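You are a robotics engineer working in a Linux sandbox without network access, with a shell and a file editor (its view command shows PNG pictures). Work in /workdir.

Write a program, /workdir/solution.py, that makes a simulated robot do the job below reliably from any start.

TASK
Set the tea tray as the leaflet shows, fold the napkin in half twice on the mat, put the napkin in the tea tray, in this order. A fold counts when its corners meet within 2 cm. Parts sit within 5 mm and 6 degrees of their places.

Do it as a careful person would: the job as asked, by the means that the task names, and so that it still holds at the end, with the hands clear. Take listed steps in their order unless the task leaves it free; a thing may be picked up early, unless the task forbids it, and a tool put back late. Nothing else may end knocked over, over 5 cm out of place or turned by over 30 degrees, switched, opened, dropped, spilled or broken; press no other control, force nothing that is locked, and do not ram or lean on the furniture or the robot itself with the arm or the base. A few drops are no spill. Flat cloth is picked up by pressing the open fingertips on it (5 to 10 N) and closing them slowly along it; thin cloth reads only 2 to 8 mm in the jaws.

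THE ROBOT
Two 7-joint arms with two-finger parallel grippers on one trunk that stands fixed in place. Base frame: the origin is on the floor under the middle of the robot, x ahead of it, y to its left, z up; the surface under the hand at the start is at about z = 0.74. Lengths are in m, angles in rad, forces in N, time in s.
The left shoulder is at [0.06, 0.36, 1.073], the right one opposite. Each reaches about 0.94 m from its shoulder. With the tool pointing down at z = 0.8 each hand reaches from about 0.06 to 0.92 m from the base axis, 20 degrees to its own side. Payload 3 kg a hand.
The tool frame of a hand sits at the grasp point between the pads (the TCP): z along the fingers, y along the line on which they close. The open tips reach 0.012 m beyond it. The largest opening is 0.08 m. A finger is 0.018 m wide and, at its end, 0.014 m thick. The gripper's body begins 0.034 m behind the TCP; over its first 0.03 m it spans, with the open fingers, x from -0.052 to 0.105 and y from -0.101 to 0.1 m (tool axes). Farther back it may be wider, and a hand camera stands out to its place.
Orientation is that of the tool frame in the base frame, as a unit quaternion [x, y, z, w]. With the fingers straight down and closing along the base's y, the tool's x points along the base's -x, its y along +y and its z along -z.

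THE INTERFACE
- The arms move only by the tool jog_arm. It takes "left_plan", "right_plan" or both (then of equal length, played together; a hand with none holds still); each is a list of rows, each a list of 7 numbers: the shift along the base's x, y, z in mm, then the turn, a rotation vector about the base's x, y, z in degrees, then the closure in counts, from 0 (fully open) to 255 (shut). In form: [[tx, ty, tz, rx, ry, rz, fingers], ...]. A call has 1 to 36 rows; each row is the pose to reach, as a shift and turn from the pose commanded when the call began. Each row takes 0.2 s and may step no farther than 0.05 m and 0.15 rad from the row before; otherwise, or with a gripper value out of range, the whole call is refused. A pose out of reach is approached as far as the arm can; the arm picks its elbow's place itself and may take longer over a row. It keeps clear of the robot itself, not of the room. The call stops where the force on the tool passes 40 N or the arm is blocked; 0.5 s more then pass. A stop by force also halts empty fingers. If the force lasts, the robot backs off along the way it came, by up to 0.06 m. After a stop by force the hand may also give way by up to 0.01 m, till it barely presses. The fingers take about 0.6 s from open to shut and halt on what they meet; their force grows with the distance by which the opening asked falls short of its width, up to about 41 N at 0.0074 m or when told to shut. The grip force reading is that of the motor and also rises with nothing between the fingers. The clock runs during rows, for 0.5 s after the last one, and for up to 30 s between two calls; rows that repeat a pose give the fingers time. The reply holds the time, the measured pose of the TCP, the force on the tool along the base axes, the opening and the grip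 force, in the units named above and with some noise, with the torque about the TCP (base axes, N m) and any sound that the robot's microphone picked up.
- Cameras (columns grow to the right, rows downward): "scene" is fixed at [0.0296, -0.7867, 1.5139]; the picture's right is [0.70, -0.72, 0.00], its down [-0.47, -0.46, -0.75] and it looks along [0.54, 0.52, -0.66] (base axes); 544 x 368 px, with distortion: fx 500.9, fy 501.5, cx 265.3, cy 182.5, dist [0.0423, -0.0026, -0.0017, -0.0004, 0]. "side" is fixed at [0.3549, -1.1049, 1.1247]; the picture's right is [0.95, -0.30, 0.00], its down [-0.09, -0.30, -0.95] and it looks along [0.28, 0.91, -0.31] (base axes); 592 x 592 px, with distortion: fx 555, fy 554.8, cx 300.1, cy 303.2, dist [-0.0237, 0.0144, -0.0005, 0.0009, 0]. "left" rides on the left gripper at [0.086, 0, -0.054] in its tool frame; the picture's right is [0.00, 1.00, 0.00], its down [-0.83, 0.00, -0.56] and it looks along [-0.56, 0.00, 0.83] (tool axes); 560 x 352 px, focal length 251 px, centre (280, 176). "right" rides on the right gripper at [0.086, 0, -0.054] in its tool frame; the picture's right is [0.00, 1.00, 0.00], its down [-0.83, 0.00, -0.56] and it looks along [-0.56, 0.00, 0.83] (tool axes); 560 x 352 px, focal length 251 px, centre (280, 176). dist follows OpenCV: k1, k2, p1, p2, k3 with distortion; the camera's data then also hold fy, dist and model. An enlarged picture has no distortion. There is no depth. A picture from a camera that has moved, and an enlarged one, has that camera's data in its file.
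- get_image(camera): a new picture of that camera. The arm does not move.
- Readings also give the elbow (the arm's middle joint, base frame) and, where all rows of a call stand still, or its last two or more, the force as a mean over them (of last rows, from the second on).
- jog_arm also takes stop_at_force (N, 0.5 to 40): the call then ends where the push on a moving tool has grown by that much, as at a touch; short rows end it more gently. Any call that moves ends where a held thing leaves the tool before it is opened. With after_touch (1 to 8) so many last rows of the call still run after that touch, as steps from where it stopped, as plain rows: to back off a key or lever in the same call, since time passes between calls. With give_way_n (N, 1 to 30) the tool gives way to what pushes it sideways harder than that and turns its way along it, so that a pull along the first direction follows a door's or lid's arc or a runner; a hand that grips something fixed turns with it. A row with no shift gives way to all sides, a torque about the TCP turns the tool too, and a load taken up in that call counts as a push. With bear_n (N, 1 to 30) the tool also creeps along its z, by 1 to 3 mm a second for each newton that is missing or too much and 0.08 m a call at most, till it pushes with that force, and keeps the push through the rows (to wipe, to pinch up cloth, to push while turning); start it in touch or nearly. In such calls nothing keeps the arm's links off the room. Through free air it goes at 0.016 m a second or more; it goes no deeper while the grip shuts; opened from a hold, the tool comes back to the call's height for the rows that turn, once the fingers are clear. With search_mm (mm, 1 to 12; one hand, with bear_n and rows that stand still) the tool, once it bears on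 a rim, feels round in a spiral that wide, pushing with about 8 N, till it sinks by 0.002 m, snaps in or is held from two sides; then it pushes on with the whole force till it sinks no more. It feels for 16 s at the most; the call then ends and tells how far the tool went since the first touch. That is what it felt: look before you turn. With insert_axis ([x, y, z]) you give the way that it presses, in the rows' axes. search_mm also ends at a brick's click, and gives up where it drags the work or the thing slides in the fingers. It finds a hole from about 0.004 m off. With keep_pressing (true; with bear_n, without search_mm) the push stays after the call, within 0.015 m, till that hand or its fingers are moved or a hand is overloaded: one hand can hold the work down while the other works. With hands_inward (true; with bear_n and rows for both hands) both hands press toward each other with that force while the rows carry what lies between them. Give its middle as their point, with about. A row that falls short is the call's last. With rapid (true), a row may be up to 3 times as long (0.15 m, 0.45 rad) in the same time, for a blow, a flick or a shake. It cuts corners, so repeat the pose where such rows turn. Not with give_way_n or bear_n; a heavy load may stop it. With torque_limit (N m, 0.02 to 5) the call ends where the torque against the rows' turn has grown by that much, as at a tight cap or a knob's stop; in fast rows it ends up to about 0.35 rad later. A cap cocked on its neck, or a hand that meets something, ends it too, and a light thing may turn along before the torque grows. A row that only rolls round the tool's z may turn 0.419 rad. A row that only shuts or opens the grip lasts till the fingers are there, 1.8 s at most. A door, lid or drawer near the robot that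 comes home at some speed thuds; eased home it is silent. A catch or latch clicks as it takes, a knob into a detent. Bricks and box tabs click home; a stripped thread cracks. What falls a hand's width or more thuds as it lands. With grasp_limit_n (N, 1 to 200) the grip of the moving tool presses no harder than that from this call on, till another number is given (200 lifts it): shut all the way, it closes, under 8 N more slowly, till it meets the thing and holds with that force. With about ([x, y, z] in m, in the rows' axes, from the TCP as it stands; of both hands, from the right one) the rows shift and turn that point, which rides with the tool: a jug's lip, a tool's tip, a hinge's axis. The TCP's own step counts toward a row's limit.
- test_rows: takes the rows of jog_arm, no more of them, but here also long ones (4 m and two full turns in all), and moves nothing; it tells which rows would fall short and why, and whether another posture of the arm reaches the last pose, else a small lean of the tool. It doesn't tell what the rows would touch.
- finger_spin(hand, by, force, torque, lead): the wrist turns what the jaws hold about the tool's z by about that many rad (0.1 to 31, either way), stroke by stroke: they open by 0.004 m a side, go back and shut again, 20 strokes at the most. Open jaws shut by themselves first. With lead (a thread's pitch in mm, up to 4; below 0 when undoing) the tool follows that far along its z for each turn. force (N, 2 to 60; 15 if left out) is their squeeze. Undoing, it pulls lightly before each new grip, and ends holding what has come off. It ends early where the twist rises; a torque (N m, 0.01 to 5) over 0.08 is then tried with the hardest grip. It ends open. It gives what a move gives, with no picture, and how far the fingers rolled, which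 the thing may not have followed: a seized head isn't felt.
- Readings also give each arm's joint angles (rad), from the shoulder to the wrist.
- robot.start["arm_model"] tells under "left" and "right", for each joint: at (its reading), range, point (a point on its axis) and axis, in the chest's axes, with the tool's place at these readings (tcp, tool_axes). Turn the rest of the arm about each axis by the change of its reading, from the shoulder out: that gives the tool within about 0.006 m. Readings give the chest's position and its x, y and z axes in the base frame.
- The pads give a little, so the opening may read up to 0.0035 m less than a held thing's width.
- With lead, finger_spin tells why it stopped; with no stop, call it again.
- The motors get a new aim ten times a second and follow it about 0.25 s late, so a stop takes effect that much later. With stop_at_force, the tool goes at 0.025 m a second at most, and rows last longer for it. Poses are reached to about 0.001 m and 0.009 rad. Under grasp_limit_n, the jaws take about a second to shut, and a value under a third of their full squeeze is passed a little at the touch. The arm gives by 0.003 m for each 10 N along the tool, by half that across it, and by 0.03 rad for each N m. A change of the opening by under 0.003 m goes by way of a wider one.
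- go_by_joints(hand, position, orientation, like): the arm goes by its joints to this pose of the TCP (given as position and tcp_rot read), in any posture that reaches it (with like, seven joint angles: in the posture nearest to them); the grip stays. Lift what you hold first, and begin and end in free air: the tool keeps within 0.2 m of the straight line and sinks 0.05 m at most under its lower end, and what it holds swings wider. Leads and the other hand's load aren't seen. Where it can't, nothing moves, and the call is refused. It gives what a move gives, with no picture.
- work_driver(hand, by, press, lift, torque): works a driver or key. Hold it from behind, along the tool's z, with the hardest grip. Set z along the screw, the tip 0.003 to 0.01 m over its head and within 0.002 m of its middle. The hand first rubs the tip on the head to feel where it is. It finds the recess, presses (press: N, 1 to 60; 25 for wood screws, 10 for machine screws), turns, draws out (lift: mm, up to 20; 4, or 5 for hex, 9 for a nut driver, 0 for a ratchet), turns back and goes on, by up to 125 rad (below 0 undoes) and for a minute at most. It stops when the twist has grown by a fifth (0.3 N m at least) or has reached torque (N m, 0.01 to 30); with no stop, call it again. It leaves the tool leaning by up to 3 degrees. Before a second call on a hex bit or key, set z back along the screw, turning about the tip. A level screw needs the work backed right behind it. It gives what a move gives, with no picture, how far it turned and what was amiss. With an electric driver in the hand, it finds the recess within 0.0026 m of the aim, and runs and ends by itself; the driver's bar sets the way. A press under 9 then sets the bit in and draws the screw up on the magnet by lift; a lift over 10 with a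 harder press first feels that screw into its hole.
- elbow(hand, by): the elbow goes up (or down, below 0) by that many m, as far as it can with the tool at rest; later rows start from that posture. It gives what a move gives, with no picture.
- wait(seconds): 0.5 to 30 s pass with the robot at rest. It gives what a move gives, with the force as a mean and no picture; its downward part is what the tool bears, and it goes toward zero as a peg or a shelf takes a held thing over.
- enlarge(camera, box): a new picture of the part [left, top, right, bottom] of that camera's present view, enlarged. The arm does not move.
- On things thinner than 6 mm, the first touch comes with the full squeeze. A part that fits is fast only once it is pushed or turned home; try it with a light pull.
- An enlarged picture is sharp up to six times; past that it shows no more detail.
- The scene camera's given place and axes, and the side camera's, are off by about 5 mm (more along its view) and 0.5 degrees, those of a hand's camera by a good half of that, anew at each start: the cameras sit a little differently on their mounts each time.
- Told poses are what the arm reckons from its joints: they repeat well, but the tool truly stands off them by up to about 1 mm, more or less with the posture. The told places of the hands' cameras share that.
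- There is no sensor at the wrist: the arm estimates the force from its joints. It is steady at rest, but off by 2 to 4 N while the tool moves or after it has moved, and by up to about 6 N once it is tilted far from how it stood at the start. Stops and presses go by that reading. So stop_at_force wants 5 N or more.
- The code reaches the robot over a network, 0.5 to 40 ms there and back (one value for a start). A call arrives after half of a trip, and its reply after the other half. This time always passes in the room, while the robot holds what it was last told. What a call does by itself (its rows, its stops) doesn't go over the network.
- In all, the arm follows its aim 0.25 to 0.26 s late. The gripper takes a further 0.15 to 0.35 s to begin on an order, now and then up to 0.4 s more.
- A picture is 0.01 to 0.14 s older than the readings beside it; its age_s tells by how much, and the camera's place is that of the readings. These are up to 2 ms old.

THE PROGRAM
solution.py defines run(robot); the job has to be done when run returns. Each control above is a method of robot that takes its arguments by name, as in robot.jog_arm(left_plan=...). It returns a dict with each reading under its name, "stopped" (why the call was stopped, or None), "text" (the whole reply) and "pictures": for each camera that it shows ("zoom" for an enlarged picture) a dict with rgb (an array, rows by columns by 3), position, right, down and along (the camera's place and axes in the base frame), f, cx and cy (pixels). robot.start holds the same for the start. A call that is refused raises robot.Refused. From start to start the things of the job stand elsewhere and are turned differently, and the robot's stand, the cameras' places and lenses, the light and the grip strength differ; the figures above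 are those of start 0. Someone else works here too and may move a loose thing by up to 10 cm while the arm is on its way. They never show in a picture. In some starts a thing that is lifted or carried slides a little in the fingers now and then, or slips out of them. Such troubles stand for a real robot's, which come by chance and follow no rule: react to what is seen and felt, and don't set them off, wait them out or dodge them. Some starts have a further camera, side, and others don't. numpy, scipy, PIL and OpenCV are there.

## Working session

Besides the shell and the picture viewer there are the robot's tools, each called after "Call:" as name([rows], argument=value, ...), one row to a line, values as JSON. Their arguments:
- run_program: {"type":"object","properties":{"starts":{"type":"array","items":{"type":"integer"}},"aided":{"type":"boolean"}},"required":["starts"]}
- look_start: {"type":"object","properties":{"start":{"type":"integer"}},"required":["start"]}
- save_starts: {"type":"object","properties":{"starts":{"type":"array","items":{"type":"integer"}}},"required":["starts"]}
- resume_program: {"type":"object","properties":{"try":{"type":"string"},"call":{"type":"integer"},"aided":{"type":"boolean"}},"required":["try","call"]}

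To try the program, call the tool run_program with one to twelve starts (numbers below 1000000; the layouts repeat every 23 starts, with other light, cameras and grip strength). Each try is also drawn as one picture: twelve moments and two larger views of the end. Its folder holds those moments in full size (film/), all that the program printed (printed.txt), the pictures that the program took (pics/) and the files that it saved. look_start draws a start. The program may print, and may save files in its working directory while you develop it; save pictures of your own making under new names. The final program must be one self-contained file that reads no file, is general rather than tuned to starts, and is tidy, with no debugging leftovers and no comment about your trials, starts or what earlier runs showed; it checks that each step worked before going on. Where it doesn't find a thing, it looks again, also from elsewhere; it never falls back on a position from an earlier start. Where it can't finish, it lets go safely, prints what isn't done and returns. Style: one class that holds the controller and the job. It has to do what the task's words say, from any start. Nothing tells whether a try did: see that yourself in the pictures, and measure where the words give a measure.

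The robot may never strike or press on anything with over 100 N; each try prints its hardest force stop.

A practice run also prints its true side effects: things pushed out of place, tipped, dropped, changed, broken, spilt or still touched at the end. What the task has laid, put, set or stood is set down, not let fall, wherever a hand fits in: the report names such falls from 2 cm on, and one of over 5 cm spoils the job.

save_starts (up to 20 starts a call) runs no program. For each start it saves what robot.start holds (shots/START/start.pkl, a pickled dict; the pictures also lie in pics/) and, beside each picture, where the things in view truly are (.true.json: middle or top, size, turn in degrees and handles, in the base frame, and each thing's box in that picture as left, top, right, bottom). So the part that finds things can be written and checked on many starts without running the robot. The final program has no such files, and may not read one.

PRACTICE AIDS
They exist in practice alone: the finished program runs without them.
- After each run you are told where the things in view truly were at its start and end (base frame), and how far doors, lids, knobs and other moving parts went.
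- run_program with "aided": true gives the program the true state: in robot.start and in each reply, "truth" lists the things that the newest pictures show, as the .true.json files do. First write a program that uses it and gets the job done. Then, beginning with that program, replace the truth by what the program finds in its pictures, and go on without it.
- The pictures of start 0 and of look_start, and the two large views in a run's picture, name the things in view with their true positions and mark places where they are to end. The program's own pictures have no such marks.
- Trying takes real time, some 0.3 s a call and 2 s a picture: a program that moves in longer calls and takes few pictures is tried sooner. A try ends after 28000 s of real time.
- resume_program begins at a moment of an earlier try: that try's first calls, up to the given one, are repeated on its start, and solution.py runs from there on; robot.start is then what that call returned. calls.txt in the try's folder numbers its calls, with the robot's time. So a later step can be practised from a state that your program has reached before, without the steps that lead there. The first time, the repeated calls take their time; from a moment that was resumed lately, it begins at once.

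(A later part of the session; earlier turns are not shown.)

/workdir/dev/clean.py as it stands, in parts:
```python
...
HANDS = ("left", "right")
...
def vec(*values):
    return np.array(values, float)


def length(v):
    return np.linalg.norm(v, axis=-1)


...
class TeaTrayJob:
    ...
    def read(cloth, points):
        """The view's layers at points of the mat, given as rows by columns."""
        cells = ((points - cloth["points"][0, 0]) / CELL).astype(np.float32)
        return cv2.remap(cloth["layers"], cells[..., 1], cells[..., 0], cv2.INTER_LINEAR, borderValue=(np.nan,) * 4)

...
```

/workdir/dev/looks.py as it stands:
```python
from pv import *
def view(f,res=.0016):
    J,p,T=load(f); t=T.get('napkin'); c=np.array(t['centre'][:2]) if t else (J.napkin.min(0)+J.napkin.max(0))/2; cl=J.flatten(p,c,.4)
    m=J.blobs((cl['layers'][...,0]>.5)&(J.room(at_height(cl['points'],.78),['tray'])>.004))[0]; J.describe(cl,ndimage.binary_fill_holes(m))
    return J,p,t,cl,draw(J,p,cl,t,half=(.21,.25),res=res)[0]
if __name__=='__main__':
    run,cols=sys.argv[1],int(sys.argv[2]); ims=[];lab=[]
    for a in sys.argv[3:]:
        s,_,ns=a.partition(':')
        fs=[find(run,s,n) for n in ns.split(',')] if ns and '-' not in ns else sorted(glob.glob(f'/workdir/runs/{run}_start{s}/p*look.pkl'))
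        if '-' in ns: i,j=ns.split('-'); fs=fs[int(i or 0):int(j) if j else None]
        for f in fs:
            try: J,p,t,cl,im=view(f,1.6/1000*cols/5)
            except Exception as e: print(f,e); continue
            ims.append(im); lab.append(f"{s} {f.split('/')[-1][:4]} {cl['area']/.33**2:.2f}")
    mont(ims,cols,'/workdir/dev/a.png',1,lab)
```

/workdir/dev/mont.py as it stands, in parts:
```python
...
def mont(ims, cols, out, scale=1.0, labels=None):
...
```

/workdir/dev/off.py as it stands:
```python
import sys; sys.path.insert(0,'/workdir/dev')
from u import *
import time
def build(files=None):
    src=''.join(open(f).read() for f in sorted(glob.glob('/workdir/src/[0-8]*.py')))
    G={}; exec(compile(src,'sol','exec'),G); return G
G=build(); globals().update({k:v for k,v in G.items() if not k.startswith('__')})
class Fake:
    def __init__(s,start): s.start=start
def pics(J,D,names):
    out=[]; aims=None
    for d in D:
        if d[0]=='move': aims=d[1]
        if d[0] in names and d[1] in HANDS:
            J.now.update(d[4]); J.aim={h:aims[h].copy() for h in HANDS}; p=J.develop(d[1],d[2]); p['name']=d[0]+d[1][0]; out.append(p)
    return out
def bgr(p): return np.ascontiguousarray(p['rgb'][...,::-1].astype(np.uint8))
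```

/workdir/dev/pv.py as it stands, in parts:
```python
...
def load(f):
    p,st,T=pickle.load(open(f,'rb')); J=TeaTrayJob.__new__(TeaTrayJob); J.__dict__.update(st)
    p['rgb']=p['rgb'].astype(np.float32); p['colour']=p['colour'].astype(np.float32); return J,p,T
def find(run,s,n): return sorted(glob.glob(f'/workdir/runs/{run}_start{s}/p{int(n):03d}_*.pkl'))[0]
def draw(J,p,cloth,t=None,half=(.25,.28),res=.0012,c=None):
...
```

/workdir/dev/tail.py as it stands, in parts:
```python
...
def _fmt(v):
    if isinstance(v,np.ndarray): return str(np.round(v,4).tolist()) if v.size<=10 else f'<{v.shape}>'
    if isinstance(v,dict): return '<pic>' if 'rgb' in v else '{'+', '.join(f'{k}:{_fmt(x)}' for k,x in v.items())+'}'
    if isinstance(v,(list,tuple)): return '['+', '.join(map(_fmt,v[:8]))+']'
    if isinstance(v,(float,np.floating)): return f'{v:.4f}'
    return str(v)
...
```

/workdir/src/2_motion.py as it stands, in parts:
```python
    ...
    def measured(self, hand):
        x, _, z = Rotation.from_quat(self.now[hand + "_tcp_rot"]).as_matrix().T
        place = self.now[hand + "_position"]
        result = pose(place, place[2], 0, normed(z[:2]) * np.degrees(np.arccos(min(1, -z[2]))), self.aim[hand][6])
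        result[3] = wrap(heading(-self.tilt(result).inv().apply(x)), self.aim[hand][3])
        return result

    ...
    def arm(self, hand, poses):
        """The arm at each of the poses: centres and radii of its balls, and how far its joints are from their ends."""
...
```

View /workdir/dev/a.png

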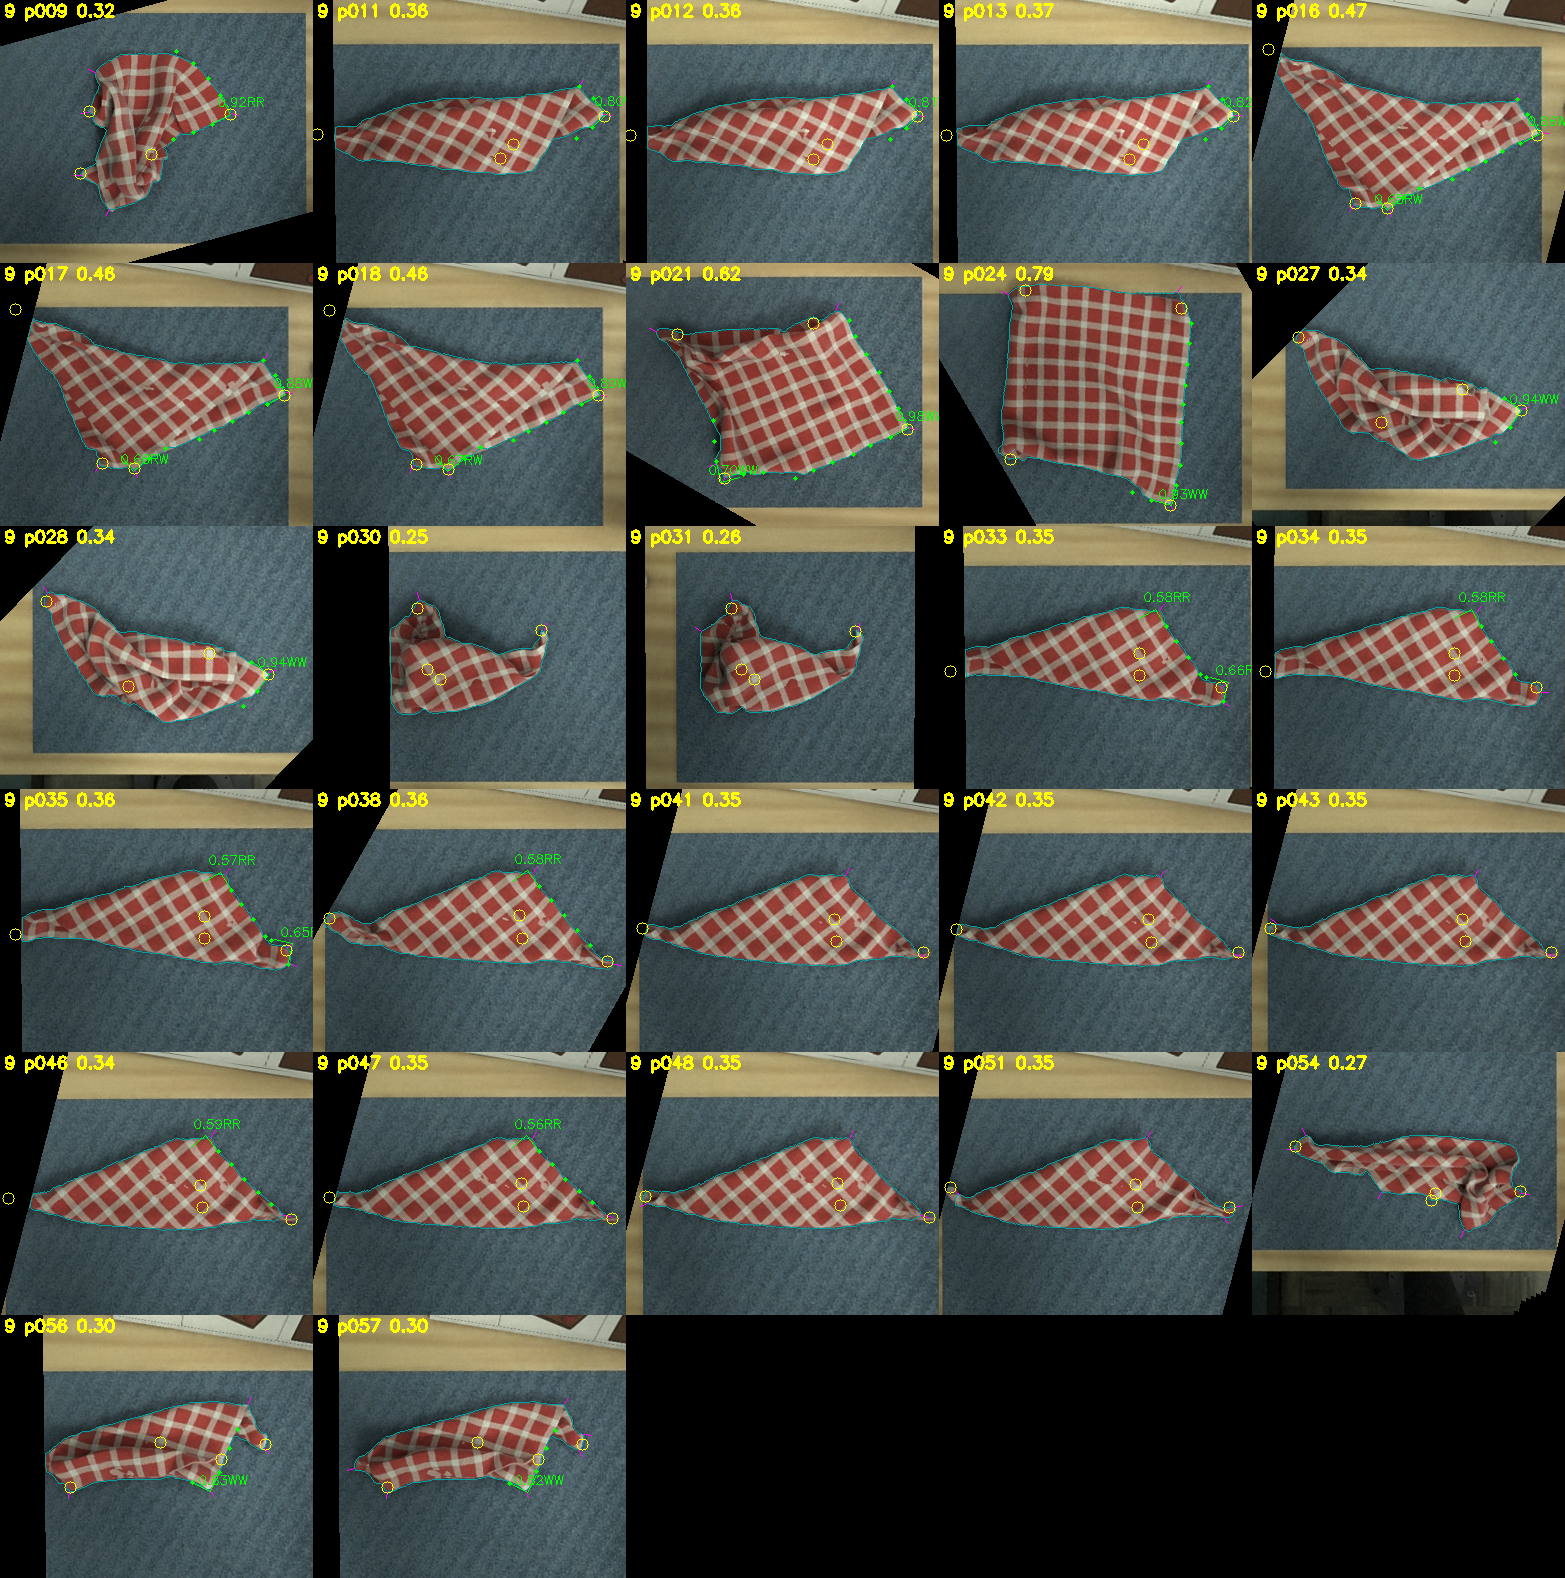

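```bash
cd /workdir; ls -l --time-style=full-iso runs/049_start15 | awk '{print $7,$9}' | cut -c1-8,19- | head -8; head -5 runs/049_start15/calls.txt; cat runs/049_start15/printed.txt; nproc; uptime; python3 - <<'E'
s=open('/workdir/dev/tail.py').read()
s=s.replace("return '<pic>' if 'rgb' in v else","return '<pic>' if 'rgb' in v else '<cloth>' if 'layers' in v else")
open('/workdir/dev/tail.py','w').write(s)
E
cat > dev/sum.sh <<'E'
#!/bin/bash
# sum.sh RUN START
grep -E 'LOOK|PLAN|stopped|pinch (False)|offset None|Error|END|blocked|short|FOLD' /workdir/runs/$1_start$2/log.txt | grep -v ' lay \[' | sed -E 's/; the commanded.*//; s/  +/ /g; s/F\[[^]]*\] //g' | cut -c1-${3:-170}
E
chmod +x dev/sum.sh; dev/sum.sh 049 9 | sed -n 7,60p
```

```text
 
00:00:00 calls.txt
21:12:46 film
00:00:00 film.png
21:12:02 log.txt
21:02:46 p001_survey.pkl
21:02:46 p002_survey.pkl
21:02:49 p003_survey.pkl
1 1.1 s jog_arm
2 2.7 s jog_arm
3 2.7 s get_image
4 2.7 s get_image
5 4.6 s jog_arm
2
 21:35:12 up  4:54,  0 users,  load average: 0.31, 0.18, 0.15
 . l[0.6537, 0.2305, 0.7572] w0.0074 g0.8 r[0.4873, 0.1223, 0.7574] w0.0038 g1.4 stopped in row 8 (left hand): the held thing left the tool
 133.3 #64 LOOK p21 area 0.62 0.98WW[6, 6] 0.71WW[2, 3]
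 PLAN sheet cost 1.62 site [0.4351, 0.0991, 165.0545] r [ 0.477 -0.098] 72>30 t-12 L12 l [0.409 0.147] -30>-60 t-12 L12
 176.4 #79 LOOK p24 area 0.79 0.93WW[9, 2] 0.63RW[8, 1]
 PLAN sheet cost 1.10 site [0.6507, 0.0957, 0.0545] l [0.687 0.187] -123>-135 t0 L0 r [ 0.675 -0.034] 144>135 t-12 L12
 . l[0.4676, 0.2055, 1.0852] w0.0022 g22.3 r[0.4611, -0.0301, 1.0846] w0.0018 g22.3 the left forearm leant on something, up to 38 N / stopped in row 19 (left hand): the a
 . l[0.4674, 0.2029, 1.0932] w0.0466 g0.0 r[0.4612, -0.0303, 1.0394] w0.0462 g0.1 the left forearm leant on something, up to 65 N / hardest press of base, trunk or arm so
 226.1 #95 LOOK p28 area 0.34 0.94WW[1, 2]
 PLAN rope cost -0.07 site [0.5609, -0.1044, 270.0545] l [0.456 0.002] -81>-90 t0 L0
 . l[0.5283, 0.2287, 1.1871] w0.0026 g21.8 the left forearm leant on something, up to 30 N / hardest press of base, trunk or arm so far: 61 N / stopped in row 23 (left ha
 . l[0.5283, 0.227, 1.1688] w0.0024 g22.1 the left forearm leant on something, up to 47 N / hardest press of base, trunk or arm so far: 61 N / stopped in row 7 (left hand
 . l[0.528, 0.2259, 1.1625] w0.0459 g0.0 the left forearm leant on something, up to 49 N / hardest press of base, trunk or arm so far: 61 N / stopped in row 8 (left hand)
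 255.1 #108 LOOK p31 area 0.25
 PLAN rope cost 1.56 site [0.5605, 0.2956, 90.0545] l [0.543 0.069] -221>-90 t0 L0
 . l[0.5612, 0.2958, 0.7552] w0.0262 g0.6 hardest press of base, trunk or arm so far: 61 N / stopped in row 5 (left hand): the force on the tool passed its limit at 40 N 
 291.5 #124 LOOK p35 area 0.36 0.66RW[1, 1] 0.57RR[0, 4]
 PLAN triangle cost 0.03 site [0.6221, 0.0685, 345.0545] l [0.546 0.286] -115>-105 t11 L11 r [ 0.502 -0.077] 74>75 t0 L0
 . r[0.5021, -0.0776, 0.7553] w0.0462 g0.1 hardest press of base, trunk or arm so far: 61 N / stopped in row 6 (right hand): the force on the tool passed its limit at 40 
 . l[0.5474, 0.2853, 0.758] w0.0294 g0.0 r[0.5017, -0.077, 0.7552] w0.0326 g0.0 hardest press of base, trunk or arm so far: 61 N / stopped in row 4 (right hand): the forc
 . l[0.5462, 0.2849, 0.7567] w0.0445 g0.0 r[0.5027, -0.0785, 0.7559] w0.0493 g0.0 hardest press of base, trunk or arm so far: 61 N / stopped in row 3 (right hand): the fo
 . l[0.5462, 0.2855, 0.7567] w0.0493 g0.0 r[0.5023, -0.0776, 0.7552] w0.0557 g0.1 hardest press of base, trunk or arm so far: 61 N / stopped in row 3 (right hand): the fo
 -> pinch False
 332.6 #148 LOOK p38 area 0.36 0.58RR[0, 5]
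 PLAN triangle cost 0.03 site [0.6221, 0.0685, 345.0545] l [0.55 0.311] -108>-105 t11 L11 r [ 0.497 -0.082] 78>75 t0 L0
 . l[0.55, 0.3111, 0.7567] w0.0262 g0.0 r[0.4969, -0.082, 0.7551] w0.0328 g0.1 hardest press of base, trunk or arm so far: 61 N / stopped in row 5 (right hand): the force
 . r[0.4964, -0.0813, 0.7554] w0.0522 g0.0 hardest press of base, trunk or arm so far: 61 N / stopped in row 6 (right hand): the force on the tool passed its limit at 40 
 . l[0.5508, 0.3105, 0.7566] w0.045 g0.1 r[0.4964, -0.0814, 0.7556] w0.0454 g0.0 hardest press of base, trunk or arm so far: 61 N / stopped in row 3 (right hand): the for
 . l[0.5496, 0.3113, 0.758] w0.0334 g0.4 r[0.4969, -0.0816, 0.7553] w0.0334 g0.0 hardest press of base, trunk or arm so far: 61 N / stopped in row 5 (right hand): the for
 -> pinch False
 377.1 #176 LOOK p43 area 0.35
 PLAN triangle cost 0.03 site [0.6221, 0.0685, 345.0545] l [0.543 0.307] -103>-105 t11 L11 r [ 0.524 -0.068] 68>75 t0 L0
 . l[0.5435, 0.3068, 0.7567] w0.0461 g0.0 hardest press of base, trunk or arm so far: 61 N / stopped in row 6 (left hand): the force on the tool passed its limit at 40 N 
 . l[0.5436, 0.3068, 0.7566] w0.0198 g0.2 r[0.5228, -0.067, 0.7569] w0.0163 g0.1 hardest press of base, trunk or arm so far: 61 N / stopped in row 6 (left hand): the forc
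 . l[0.478, 0.3131, 0.9963] w0.0 g17.7 r[0.4202, -0.0546, 0.9966] w0.0 g17.3 the left forearm leant on something, up to 35 N / hardest press of base, trunk or arm so far:
 433.7 #196 LOOK p48 area 0.35
 PLAN triangle cost 0.03 site [0.6221, 0.0685, 345.0545] l [0.54 0.309] -103>-105 t11 L11 r [ 0.527 -0.066] 72>75 t0 L0
 . l[0.539, 0.3085, 0.7569] w0.0461 g0.6 hardest press of base, trunk or arm so far: 61 N / stopped in row 6 (left hand): the force on the tool passed its limit at 40 N (
 . l[0.539, 0.3087, 0.7569] w0.0394 g0.4 r[0.5271, -0.0656, 0.7552] w0.0398 g0.4 hardest press of base, trunk or arm so far: 61 N / stopped in row 3 (right hand): the for
 . l[0.5398, 0.3088, 0.7567] w0.0301 g0.1 r[0.5278, -0.0658, 0.7553] w0.0299 g0.1 hardest press of base, trunk or arm so far: 61 N / stopped in row 5 (right hand): the fo
 . l[0.5402, 0.3087, 0.7566] w0.0581 g0.1 hardest press of base, trunk or arm so far: 61 N / stopped in row 6 (left hand): the force on the tool passed its limit at 40 N 
 . l[0.5401, 0.3086, 0.7565] w0.0493 g0.1 r[0.5274, -0.0661, 0.7554] w0.053 g0.0 hardest press of base, trunk or arm so far: 61 N / stopped in row 3 (right hand): the for
 -> pinch False
 477.0 #220 LOOK p51 area 0.35
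 PLAN triangle cost 0.03 site [0.6221, 0.0685, 345.0545] l [0.537 0.289] -100>-105 t11 L11 r [ 0.526 -0.088] 87>75 t0 L0
 . l[0.5379, 0.2896, 0.7565] w0.0229 g0.3 r[0.5272, -0.0875, 0.7553] w0.0325 g0.0 hardest press of base, trunk or arm so far: 61 N / stopped in row 5 (right hand): the fo
 . l[0.537, 0.2898, 0.7567] w0.0045 g3.0 r[0.5263, -0.0876, 0.7556] w0.0074 g0.0 hardest press of base, trunk or arm so far: 61 N / stopped in row 8 (right hand): the for
 . l[0.4781, 0.3028, 0.9916] w0.0045 g3.1 r[0.4266, -0.0659, 0.9931] w0.0026 g16.9 the left forearm leant on something, up to 37 N / hardest press of base, trunk or arm s
 541.1 #241 LOOK p54 area 0.27
 PLAN rope cost 1.56 site [0.5605, 0.2956, 90.0545] l [ 0.4 -0.024] -17>-90 t0 L0
 583.8 #255 LOOK p57 area 0.30 0.82WW[3, 1]
 PLAN rope cost 0.39 site [0.5605, 0.2956, 90.0545] l [0.546 0.047] 16>-90 t0 L0
 raise RuntimeError("the napkin could not be spread out")
 RuntimeError('the napkin could not be spread out')
END 614.6 {tea caddy:[0.8257, 0.2962, 0.74], sugar tin:[0.4314, 0.4633, 0.74], milk powder tin:[0.6599, 0.4143, 0.74], enamel cup:[0.5392, 0.4991, 0.74]} [0.5113, -0.3717
```

```bash
cd /workdir; grep -m2 'leant' runs/049_start9/log.txt | cut -c1-700; grep -m2 '40 N' runs/049_start9/log.txt | cut -c1-600; grep -c leant runs/049_start*/log.txt; ls -l --time-style=full-iso runs/049_start15/*.pkl | awk '{print substr($7,1,8),substr($9,18,12)}' | tr '\n' ' '; echo; ls -l --time-style=full-iso runs/049_start1/*.pkl | awk '{print substr($7,1,8),substr($9,17,4)}' | tr '\n' ' '; dev/sum.sh 049 15; sed -n '/^start/,$p' runs/049_start9/calls.txt | head -3
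```

```text
              . l[0.4676, 0.2055, 1.0852] F[0.0, -3.0, -0.5] w0.0022 g22.3 r[0.4611, -0.0301, 1.0846] F[-1.3, 2.2, -0.5] w0.0018 g22.3 the left forearm leant on something, up to 38 N / stopped in row 19 (left hand): the arm was blocked (forearm on something outside); the commanded pose is now the measured one
                . l[0.4684, 0.2045, 1.0302] F[-0.5, -2.9, 0.5] w0.0022 g22.1 the left forearm leant on something, up to 22 N / touch
                . l[0.5612, 0.2958, 0.7552] F[1.1, 1.1, 0.6] w0.0262 g0.6 hardest press of base, trunk or arm so far: 61 N / stopped in row 5 (left hand): the force on the tool passed its limit at 40 N (the readings are from after the stop); the commanded pose is now the measured one
                . r[0.5021, -0.0776, 0.7553] F[-0.7, 0.8, -0.6] w0.0462 g0.1 hardest press of base, trunk or arm so far: 61 N / stopped in row 6 (right hand): the force on the tool passed its limit at 40 N (the readings are from after the stop); the commanded pose is now the measured one
runs/049_start1/log.txt:3
runs/049_start15/log.txt:0
runs/049_start16/log.txt:0
runs/049_start9/log.txt:11
21:02:46 p001_survey. 21:02:46 p002_survey. 21:02:49 p003_survey. 21:02:50 p004_survey. 21:02:55 p005_survey. 21:02:55 p006_survey. 21:02:59 p007_survey. 21:03:00 p008_survey. 21:03:13 p009_spread_ 21:03:25 p010_lay_off 21:03:26 p011_lay_off 21:09:42 p012_spread_ 21:09:44 p013_spread_ 21:09:58 p014_lay_off 21:09:59 p015_lay_off 21:12:02 p016_spread_ 
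21:02:41 p001 21:02:41 p002 21:02:43 p003 21:02:44 p004 21:02:49 p005 21:02:50 p006 21:02:53 p007 21:02:54 p008 21:03:10 p009 21:03:25 p010 21:05:00 p011 21:05:07 p012 21:07:09 p013 21:07:14 p014 21:10:05 p015 21:10:19 p016 21:11:56 p017 21:12:02 p018 21:12:10 p019 21:14:14 p020 21:14:16 p021 21:14:21 p022 21:14:29 p023 21:14:31 p024 21:16:51 p025 21:16:53 p026 21:17:00 p027 21:17:01 p028 21:19:12 p029 21:19:14 p030 21:19:23 p031 21:19:24 p032 21:21:04 p033 21:21:06 p034 21:21:07 p035 21:21:15 p036 21:21:16 p037 21:22:54 p038 21:22:55 p039 21:23:05 p040 21:23:05 p041 21:23:38 p042 21:23:40 p043 21:23:42 p044 21:23:49 p045 21:23:50 p046 21:25:10 p047 21:25:11 p048 21:25:12 p049 21:25:19 p050 21:25:19 p051 21:26:32 p052 21:26:33 p053 21:26:40 p054 21:26:40 p055 21:28:11 p056 21:28:13 p057 21:28:20 p058 21:28:20 p059 21:29:44 p060 21:29:51 p061 21:29:51 p062  21.0 #15 LOOK p9 area 0.32 0.89RR[3, 1] 0.80WW[1, 1] 0.77RW[1, 1]
 PLAN sheet cost 0.62 site [0.7, 0.0452, 0.1235] l [0.566 0.084] -43>-135 t0 L0 r [ 0.629 -0.039] 96>135 t0 L0
 79.1 #36 LOOK p13 area 0.71 0.93WR[4, 9] 0.85RR[2, 9] 0.72WW[9, 1]
 PLAN sheet cost 0.26 site [0.4601, 0.0147, 180.1235] r [ 0.696 -0.084] 126>45 t0 L12 l [ 0.46 -0.005] 22>-45 t0 L12
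 127.1 #51 LOOK p16 area 0.95 0.64WR[9, 9] 0.61RW[9, 0] 0.57RW[0, 9]
END 127.1 {tea caddy:[0.8294, 0.2106, 0.74], sugar tin:[0.4739, 0.47, 0.74], milk powder tin:[0.4087, 0.3485, 0.74], enamel cup:[0.4917, 0.3801, 0.74]} [0.6143, -0.407, 1
```

View /workdir/runs/049_start9/film.png

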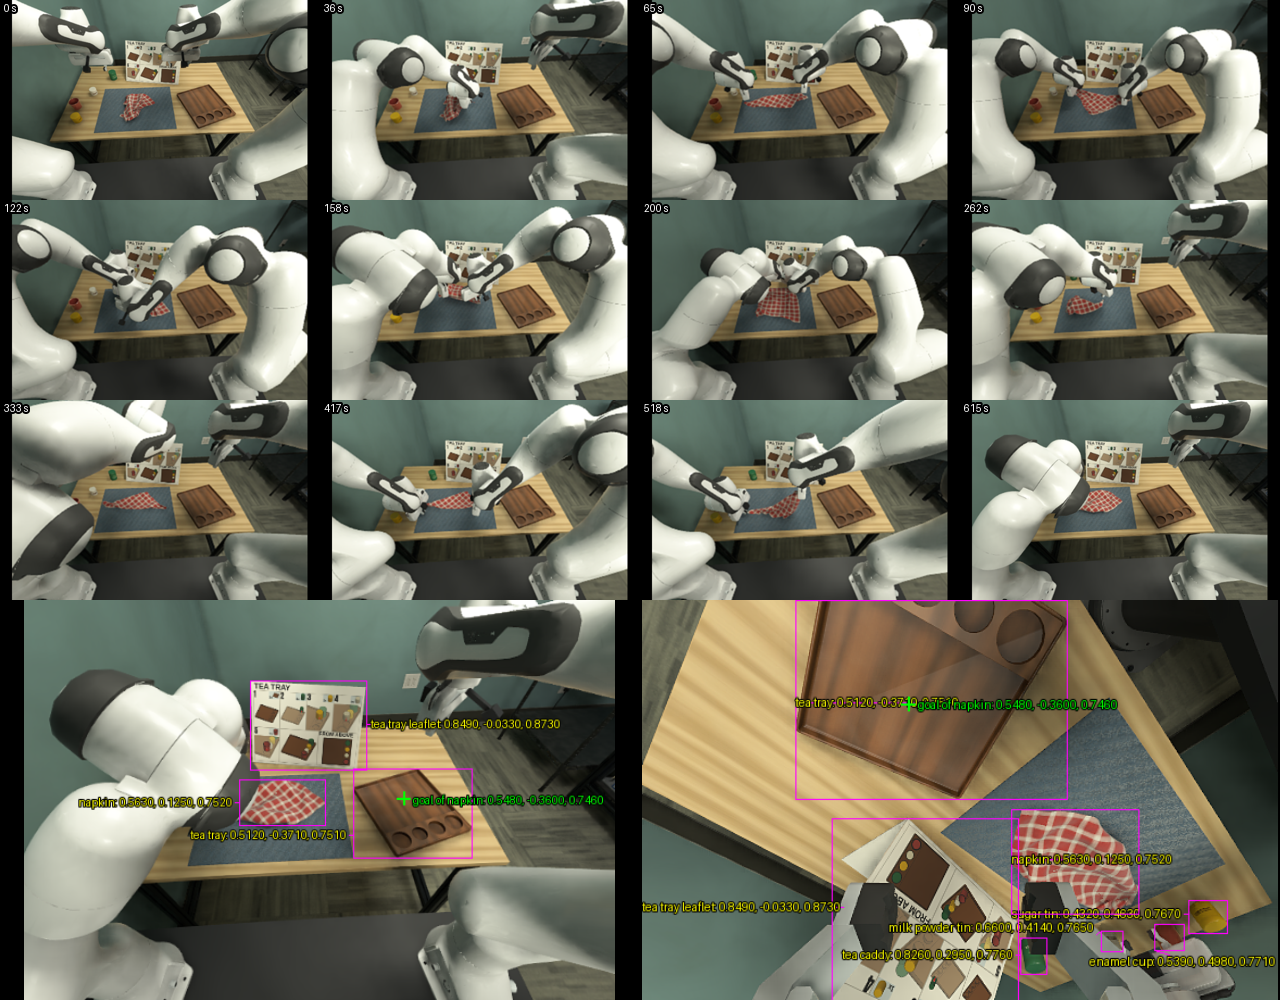

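```bash
cd /workdir/dev; cat > t13.py <<'E'
from pv import *
for s in sys.argv[2:]:
  for f in sorted(glob.glob(f'/workdir/runs/{sys.argv[1]}_start{s}/p*.pkl'))[7:34:1]:
    J,p,T=load(f); o=[]
    for h in HANDS:
        m=J.measured(h); c,r,j=J.arm(h,m[None]); e=(c[0,-9]+c[0,-5])/2; d=vec(*J.now[h+'_elbow'])-e
        o.append(f"{h[0]} {m[:3].round(2)} y{m[3]:.0f} j{j[0]:.3f} d{d.round(2)}"+(f" {np.round(J.now[h+'_joint angles'],1)}" if length(d)>.08 else ''))
    line=' | '.join(o)
    if line!=globals().get('last') and 'look' in f or 'offset' in f and p['hand']=='left': print(f.split('/')[-1][:4],line)
    last=line
  print(J.wall)
E
python3 t13.py 049 9 | cut -c1-200;  python3 looks.py 049 6 15:9,13,16 1:9,11,13,16,17,20,24,27,30,33,36 16:9,12,15,18,21,24,27,30,33,36 2>&1 | cut -c1-100
```

```text
p009 l [0.46 0.07 1.14] y-165 j0.092 d[-0.02 -0.02 -0.  ] | r [ 0.47 -0.33  1.12] y45 j0.119 d[ 0.  0. -0.]
p010 l [0.55 0.   0.85] y73 j0.043 d[ 0.01  0.02 -0.  ] | r [ 0.47 -0.33  1.12] y45 j0.119 d[ 0.  0. -0.]
p011 l [0.56 0.04 1.14] y-90 j0.090 d[ 0.02  0.02 -0.  ] | r [ 0.47 -0.33  1.2 ] y45 j0.143 d[-0.  0. -0.]
p012 l [0.57 0.03 1.16] y-90 j0.073 d[ 0.02  0.02 -0.  ] | r [ 0.47 -0.33  1.2 ] y45 j0.142 d[-0.  0.  0.]
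p013 l [0.56 0.03 1.18] y-90 j0.064 d[ 0.02  0.02 -0.  ] | r [ 0.47 -0.33  1.2 ] y45 j0.142 d[-0.  0. -0.]
p014 l [0.55 0.28 0.85] y-74 j0.038 d[ 0.    0.02 -0.  ] | r [ 0.6  -0.09  0.85] y84 j0.055 d[ 0.01 -0.02 -0.  ]
p016 l [0.51 0.04 1.14] y-105 j0.144 d[0.01 0.01 0.  ] | r [ 0.47 -0.33  1.2 ] y45 j0.143 d[-0.    0.01 -0.  ]
p017 l [0.55 0.01 1.16] y-105 j0.088 d[ 0.02  0.02 -0.  ] | r [ 0.47 -0.33  1.2 ] y45 j0.142 d[-0.    0.01  0.  ]
p018 l [0.55 0.   1.18] y-105 j0.077 d[ 0.02  0.02 -0.  ] | r [ 0.47 -0.33  1.2 ] y45 j0.143 d[-0.    0.01 -0.  ]
p020 l [0.65 0.23 0.85] y-95 j0.056 d[ 0.01  0.07 -0.01] | r [0.48 0.12 0.85] y-26 j0.065 d[ 0.05 -0.04 -0.01]
p021 l [0.47 0.33 1.2 ] y-45 j0.142 d[ 0.01 -0.14 -0.03] [-0.8 -0.6  0.7  2.2  0.4  1.5 -1.1] | r [0.57 0.04 1.14] y-30 j0.058 d[ 0.02 -0.03 -0.  ]
p023 l [0.41 0.15 0.85] y-30 j0.061 d[-0.09 -0.13 -0.04] [-1.2 -0.5  1.8  2.5  0.7  0.9 -0.5] | r [ 0.48 -0.1   0.85] y72 j0.067 d[ 0.03 -0.05 -0.01]
p024 l [0.59 0.02 1.14] y-60 j0.026 d[-0.04 -0.07 -0.03] [-1.9 -0.8  2.1  1.1  0.4  1.9 -0.8] | r [ 0.47 -0.33  1.2 ] y45 j0.142 d[-0.    0.03 -0.  ]
p025 l [0.69 0.19 0.85] y-123 j0.066 d[-0.03 -0.11 -0.03] [-2.2 -0.8  2.4  1.8  0.6  0.9 -2.3] | r [ 0.68 -0.04  0.85] y144 j0.063 d[ 0.02 -0.04 -0.01]
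p027 l [0.48 0.05 1.14] y-135 j0.121 d[ 0.02  0.02 -0.  ] | r [ 0.47 -0.33  1.2 ] y45 j0.142 d[-0.    0.04 -0.  ]
p028 l [0.45 0.11 1.16] y-135 j0.124 d[ 0.07  0.06 -0.01] [-1.6  0.4  2.5  2.2 -0.7  1.4 -1.3] | r [ 0.47 -0.33  1.2 ] y45 j0.142 d[-0.    0.04 -0.  ]
p029 l [0.46 0.   0.85] y-81 j0.044 d[-0.05 -0.06 -0.01] | r [ 0.47 -0.33  1.12] y45 j0.118 d[-0.    0.03 -0.  ]
p030 l [0.56 0.04 1.14] y-90 j0.088 d[-0.05 -0.08 -0.02] [-1.6 -0.5  2.   1.5  0.1  1.6 -1.1] | r [ 0.47 -0.33  1.2 ] y45 j0.142 d[-0.    0.03 -0.  ]
p031 l [0.53 0.12 1.16] y-90 j0.146 d[-0.02 -0.03 -0.  ] | r [ 0.47 -0.33  1.2 ] y45 j0.142 d[-0.    0.03 -0.  ]
p032 l [0.54 0.07 0.85] y-221 j0.027 d[-0.04 -0.06 -0.01] | r [ 0.47 -0.33  1.12] y45 j0.118 d[-0.    0.03 -0.  ]
p033 l [0.56 0.04 1.14] y-90 j0.089 d[-0.06 -0.09 -0.03] [-1.5 -0.6  1.9  1.5  0.2  1.6 -1.2] | r [ 0.47 -0.33  1.2 ] y45 j0.142 d[-0.    0.03 -0.  ]
p034 l [0.56 0.04 1.16] y-90 j0.083 d[-0.06 -0.09 -0.03] [-1.5 -0.6  1.9  1.5  0.2  1.6 -1.2] | r [ 0.47 -0.33  1.2 ] y45 j0.142 d[-0.    0.03 -0.  ]
0.6050000000000013
```

```bash
cd /workdir/dev; for s in 1 16; do ./sum.sh 049 $s 150 | grep -v ' \. ' | head -24; done; python3 looks.py 049 6 15 1:0-14 16:0-13 2>&1 | cut -c1-100
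```

```text
 19.3 #15 LOOK p9 area 0.32 0.76RR[4, 3] 0.65WW[3, 1]
 PLAN rope cost 0.61 site [0.6775, 0.1473, 104.8667] r [0.624 0.059] -54>-75 t0 L24
 61.0 #29 LOOK p12 area 0.41 0.80RW[5, 5] 0.77WW[1, 1]
 PLAN sheet cost 1.11 site [0.5589, -0.0156, 179.8667] r [ 0.677 -0.104] 34>45 t0 L32 l [0.691 0.167] -71>-45 t0 L32
 94.3 #43 LOOK p15 area 0.69 0.78WW[2, 7] 0.69RW[8, 1] 0.55RW[6, 0]
 PLAN rope cost 0.90 site [0.6775, 0.1473, 104.8667] r [ 0.556 -0.149] 45>-75 t0 L24
 134.5 #57 LOOK p18 area 0.43 0.75WW[2, 1] 0.56WW[1, 1]
 PLAN rope cost 0.69 site [0.6775, 0.1473, 104.8667] r [ 0.655 -0.061] 25>-75 t0 L24
 183.8 #73 LOOK p22 area 0.38 0.65WW[2, 1] 0.59WR[1, 2] 0.57WW[1, 9]
 PLAN triangle cost 0.04 site [0.7939, -0.0161, -0.1333] l [0.67 0.174] -52>-90 t0 L0 r [ 0.754 -0.188] 116>90 t0 L0
 226.9 #94 LOOK p26 area 0.40
 PLAN triangle cost 0.03 site [0.7939, -0.0161, -0.1333] l [0.797 0.182] -117>-90 t0 L0 r [ 0.775 -0.203] 81>90 t0 L0
 285.4 #120 LOOK p30 area 0.36
 PLAN sheet cost 1.34 site [0.5589, -0.0156, 179.8667] r [ 0.793 -0.2 ] 96>45 t0 L32 l [0.649 0.003] -20>-45 t0 L32
 -> pinch False
 336.0 #148 LOOK p35 area 0.38
 PLAN sheet cost 1.34 site [0.5589, -0.0156, 179.8667] r [ 0.646 -0.005] -15>45 t0 L32 l [0.779 0.18 ] -118>-45 t0 L32
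 -> pinch False
 383.0 #174 LOOK p39 area 0.40
 PLAN sheet cost 1.34 site [0.5589, -0.0156, 179.8667] r [ 0.787 -0.203] 102>45 t0 L32 l [ 0.643 -0.004] -16>-45 t0 L32
 420.7 #193 LOOK p44 area 0.39
 PLAN sheet cost 1.35 site [0.5589, -0.0156, 179.8667] r [ 0.788 -0.204] 105>45 t0 L32 l [ 0.635 -0.008] -5>-45 t0 L32
 -> pinch False
 469.8 #221 LOOK p49 area 0.41
 21.1 #15 LOOK p9 area 0.33 0.92RW[2, 1] 0.85RR[3, 2]
 PLAN sheet cost 0.44 site [0.5589, -0.0451, 179.8489] r [ 0.672 -0.132] 91>45 t0 L32 l [0.73 0.035] -126>-45 t0 L32
 62.7 #32 LOOK p13 area 0.93 0.79RR[4, 9] 0.61WR[9, 0]
 PLAN sheet cost 1.32 site [0.5589, -0.0451, 179.8489] r [ 0.553 -0.173] 29>45 t0 L32 l [0.555 0.087] -42>-45 t0 L32
 97.8 #47 LOOK p16 area 0.79 0.87RR[4, 7]
 PLAN sheet cost 0.82 site [0.5589, -0.0451, 179.8489] r [ 0.561 -0.175] 62>45 t0 L32 l [0.559 0.084] -47>-45 t0 L32
 133.9 #62 LOOK p19 area 0.83 0.90RR[7, 6]
 PLAN sheet cost 1.87 site [0.7989, -0.0157, -0.1511] l [0.564 0.085] -47>-135 t0 L12 r [0.807 0.033] 53>-45 t22 L33
 185.7 #77 LOOK p22 area 0.76 0.88RR[7, 7] 0.57WW[1, 2]
 PLAN sheet cost 1.35 site [0.5589, -0.0451, 179.8489] r [ 0.566 -0.121] 53>45 t0 L32 l [0.544 0.086] -45>-45 t-12 L32
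 226.3 #92 LOOK p25 area 0.67 0.88RR[7, 8]
 NOPLAN sheet 2
 NOPLAN triangle 2
 PLAN rope cost 1.55 site [0.6376, 0.1479, 104.8489] r [ 0.595 -0.147] 44>-75 t0 L12
 263.6 #106 LOOK p28 area 0.41
 PLAN triangle cost 0.06 site [0.7939, -0.0157, -0.1511] l [0.621 0.135] -47>-90 t0 L0 r [ 0.806 -0.146] 137>90 t0 L0
 308.8 #122 LOOK p32 area 0.46 0.78WR[3, 8]
 PLAN sheet cost 1.24 site [0.5589, -0.0451, 179.8489] r [ 0.8 -0.189] 94>45 t0 L32 l [0.646 0.023] 2>-45 t0 L32
 341.9 #137 LOOK p35 area 0.24 0.58RW[2, 1]
 NOPLAN triangle 2
 PLAN rope cost 1.55 site [0.6376, 0.1479, 104.8489] r [ 0.56 -0.163] 30>-75 t0 L12
 374.8 #149 LOOK p37 area 0.33 0.76WW[1, 2] 0.60RW[7, 0]
 PLAN triangle cost 0.04 site [0.7939, -0.0157, -0.1511] l [0.637 0.128] -87>-90 t0 L0 r [ 0.697 -0.194] 95>90 t0 L0
 420.4 #165 LOOK p41 area 0.30 0.87RW[3, 5]
```

View /workdir/dev/a.png

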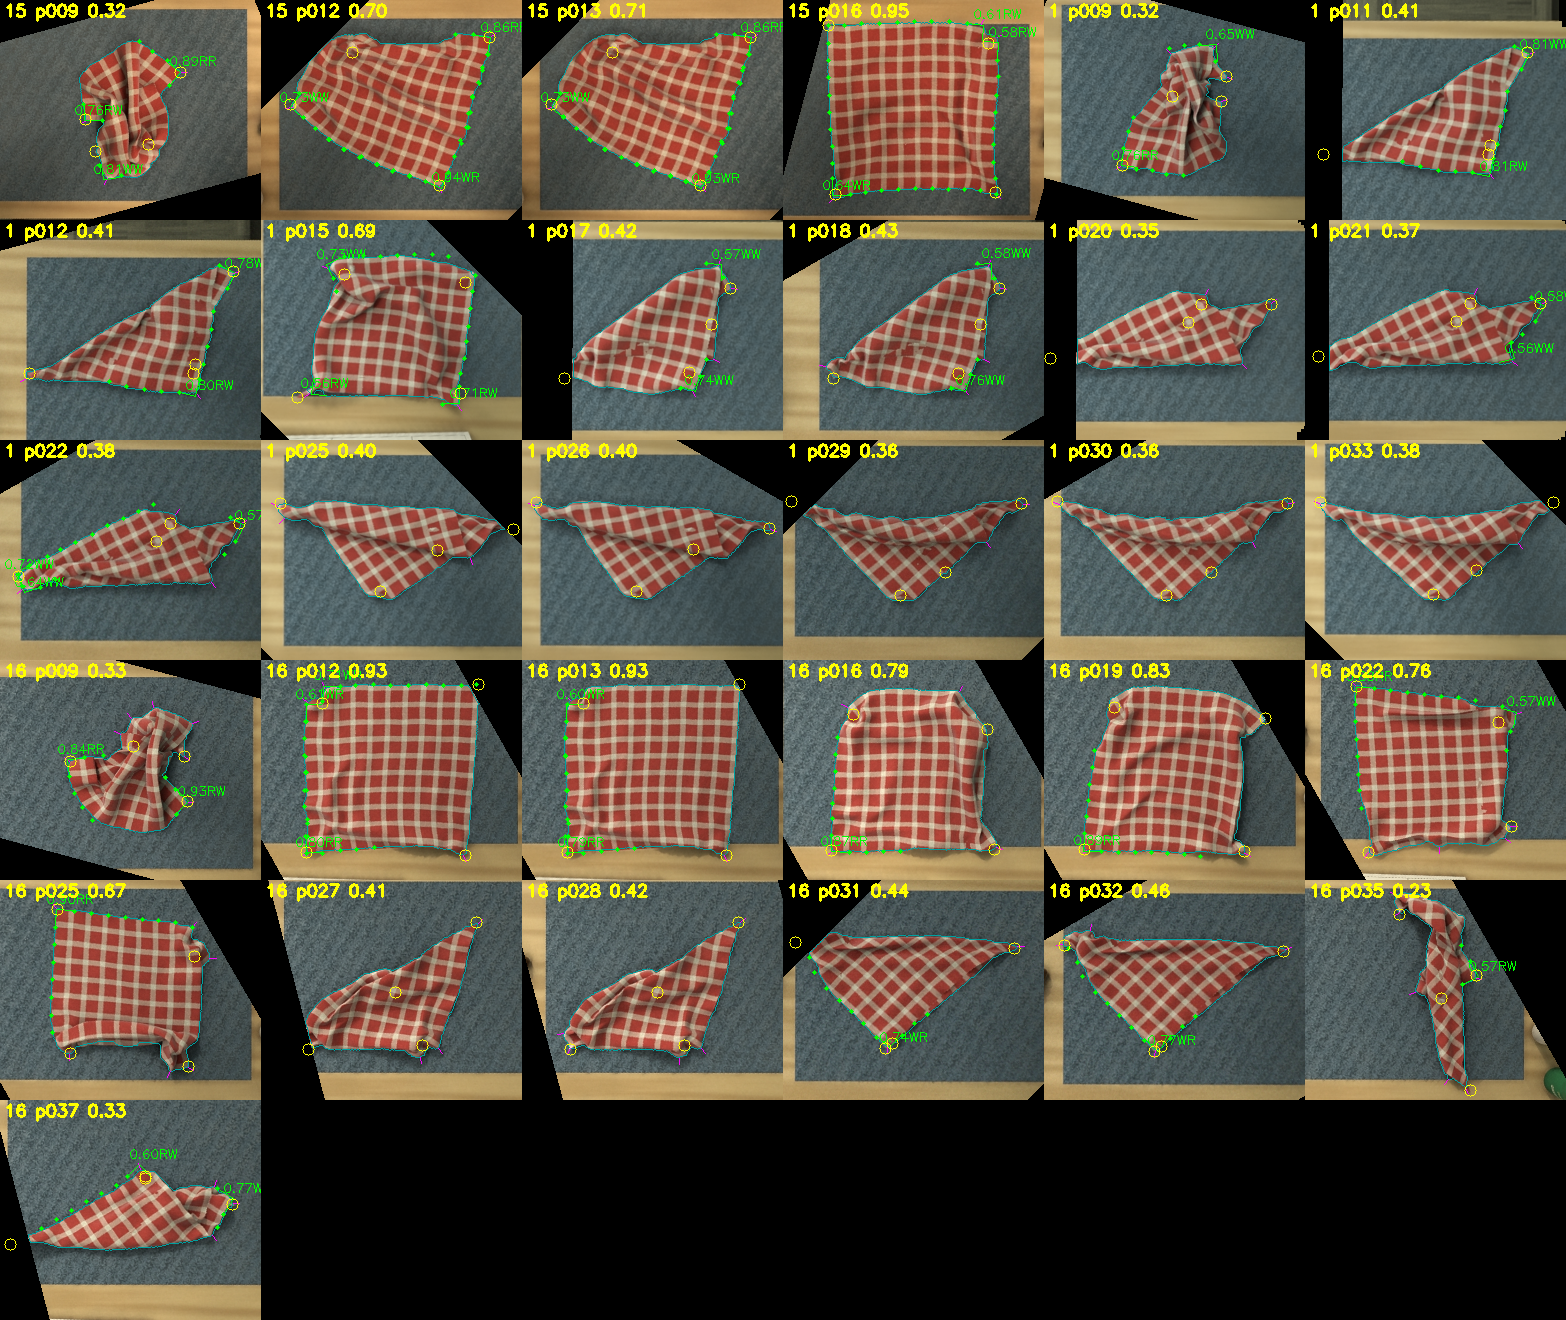

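```bash
cd /workdir/dev; cat > crn.py <<'E'
from looks import *
ims=[];lab=[]
run=sys.argv[1]
for a in sys.argv[2:]:
    s,ns=a.split(':')
    for n in ns.split(','):
        J,p,t,cl,_=view(find(run,s,n))
        for i,q in enumerate(t['own_corners']):
            ims.append(draw(J,p,cl,t,half=(.06,.06),res=.0006,c=np.array(q[:2]))[0]); lab.append(f"{s} {n} c{i} z{q[2]}")
mont(ims,8,'a.png',1,lab)
E
python3 crn.py 049 16:13,16,19,22 15:16,13 1:12,15 9:21,24
```

```text
(no output)
```

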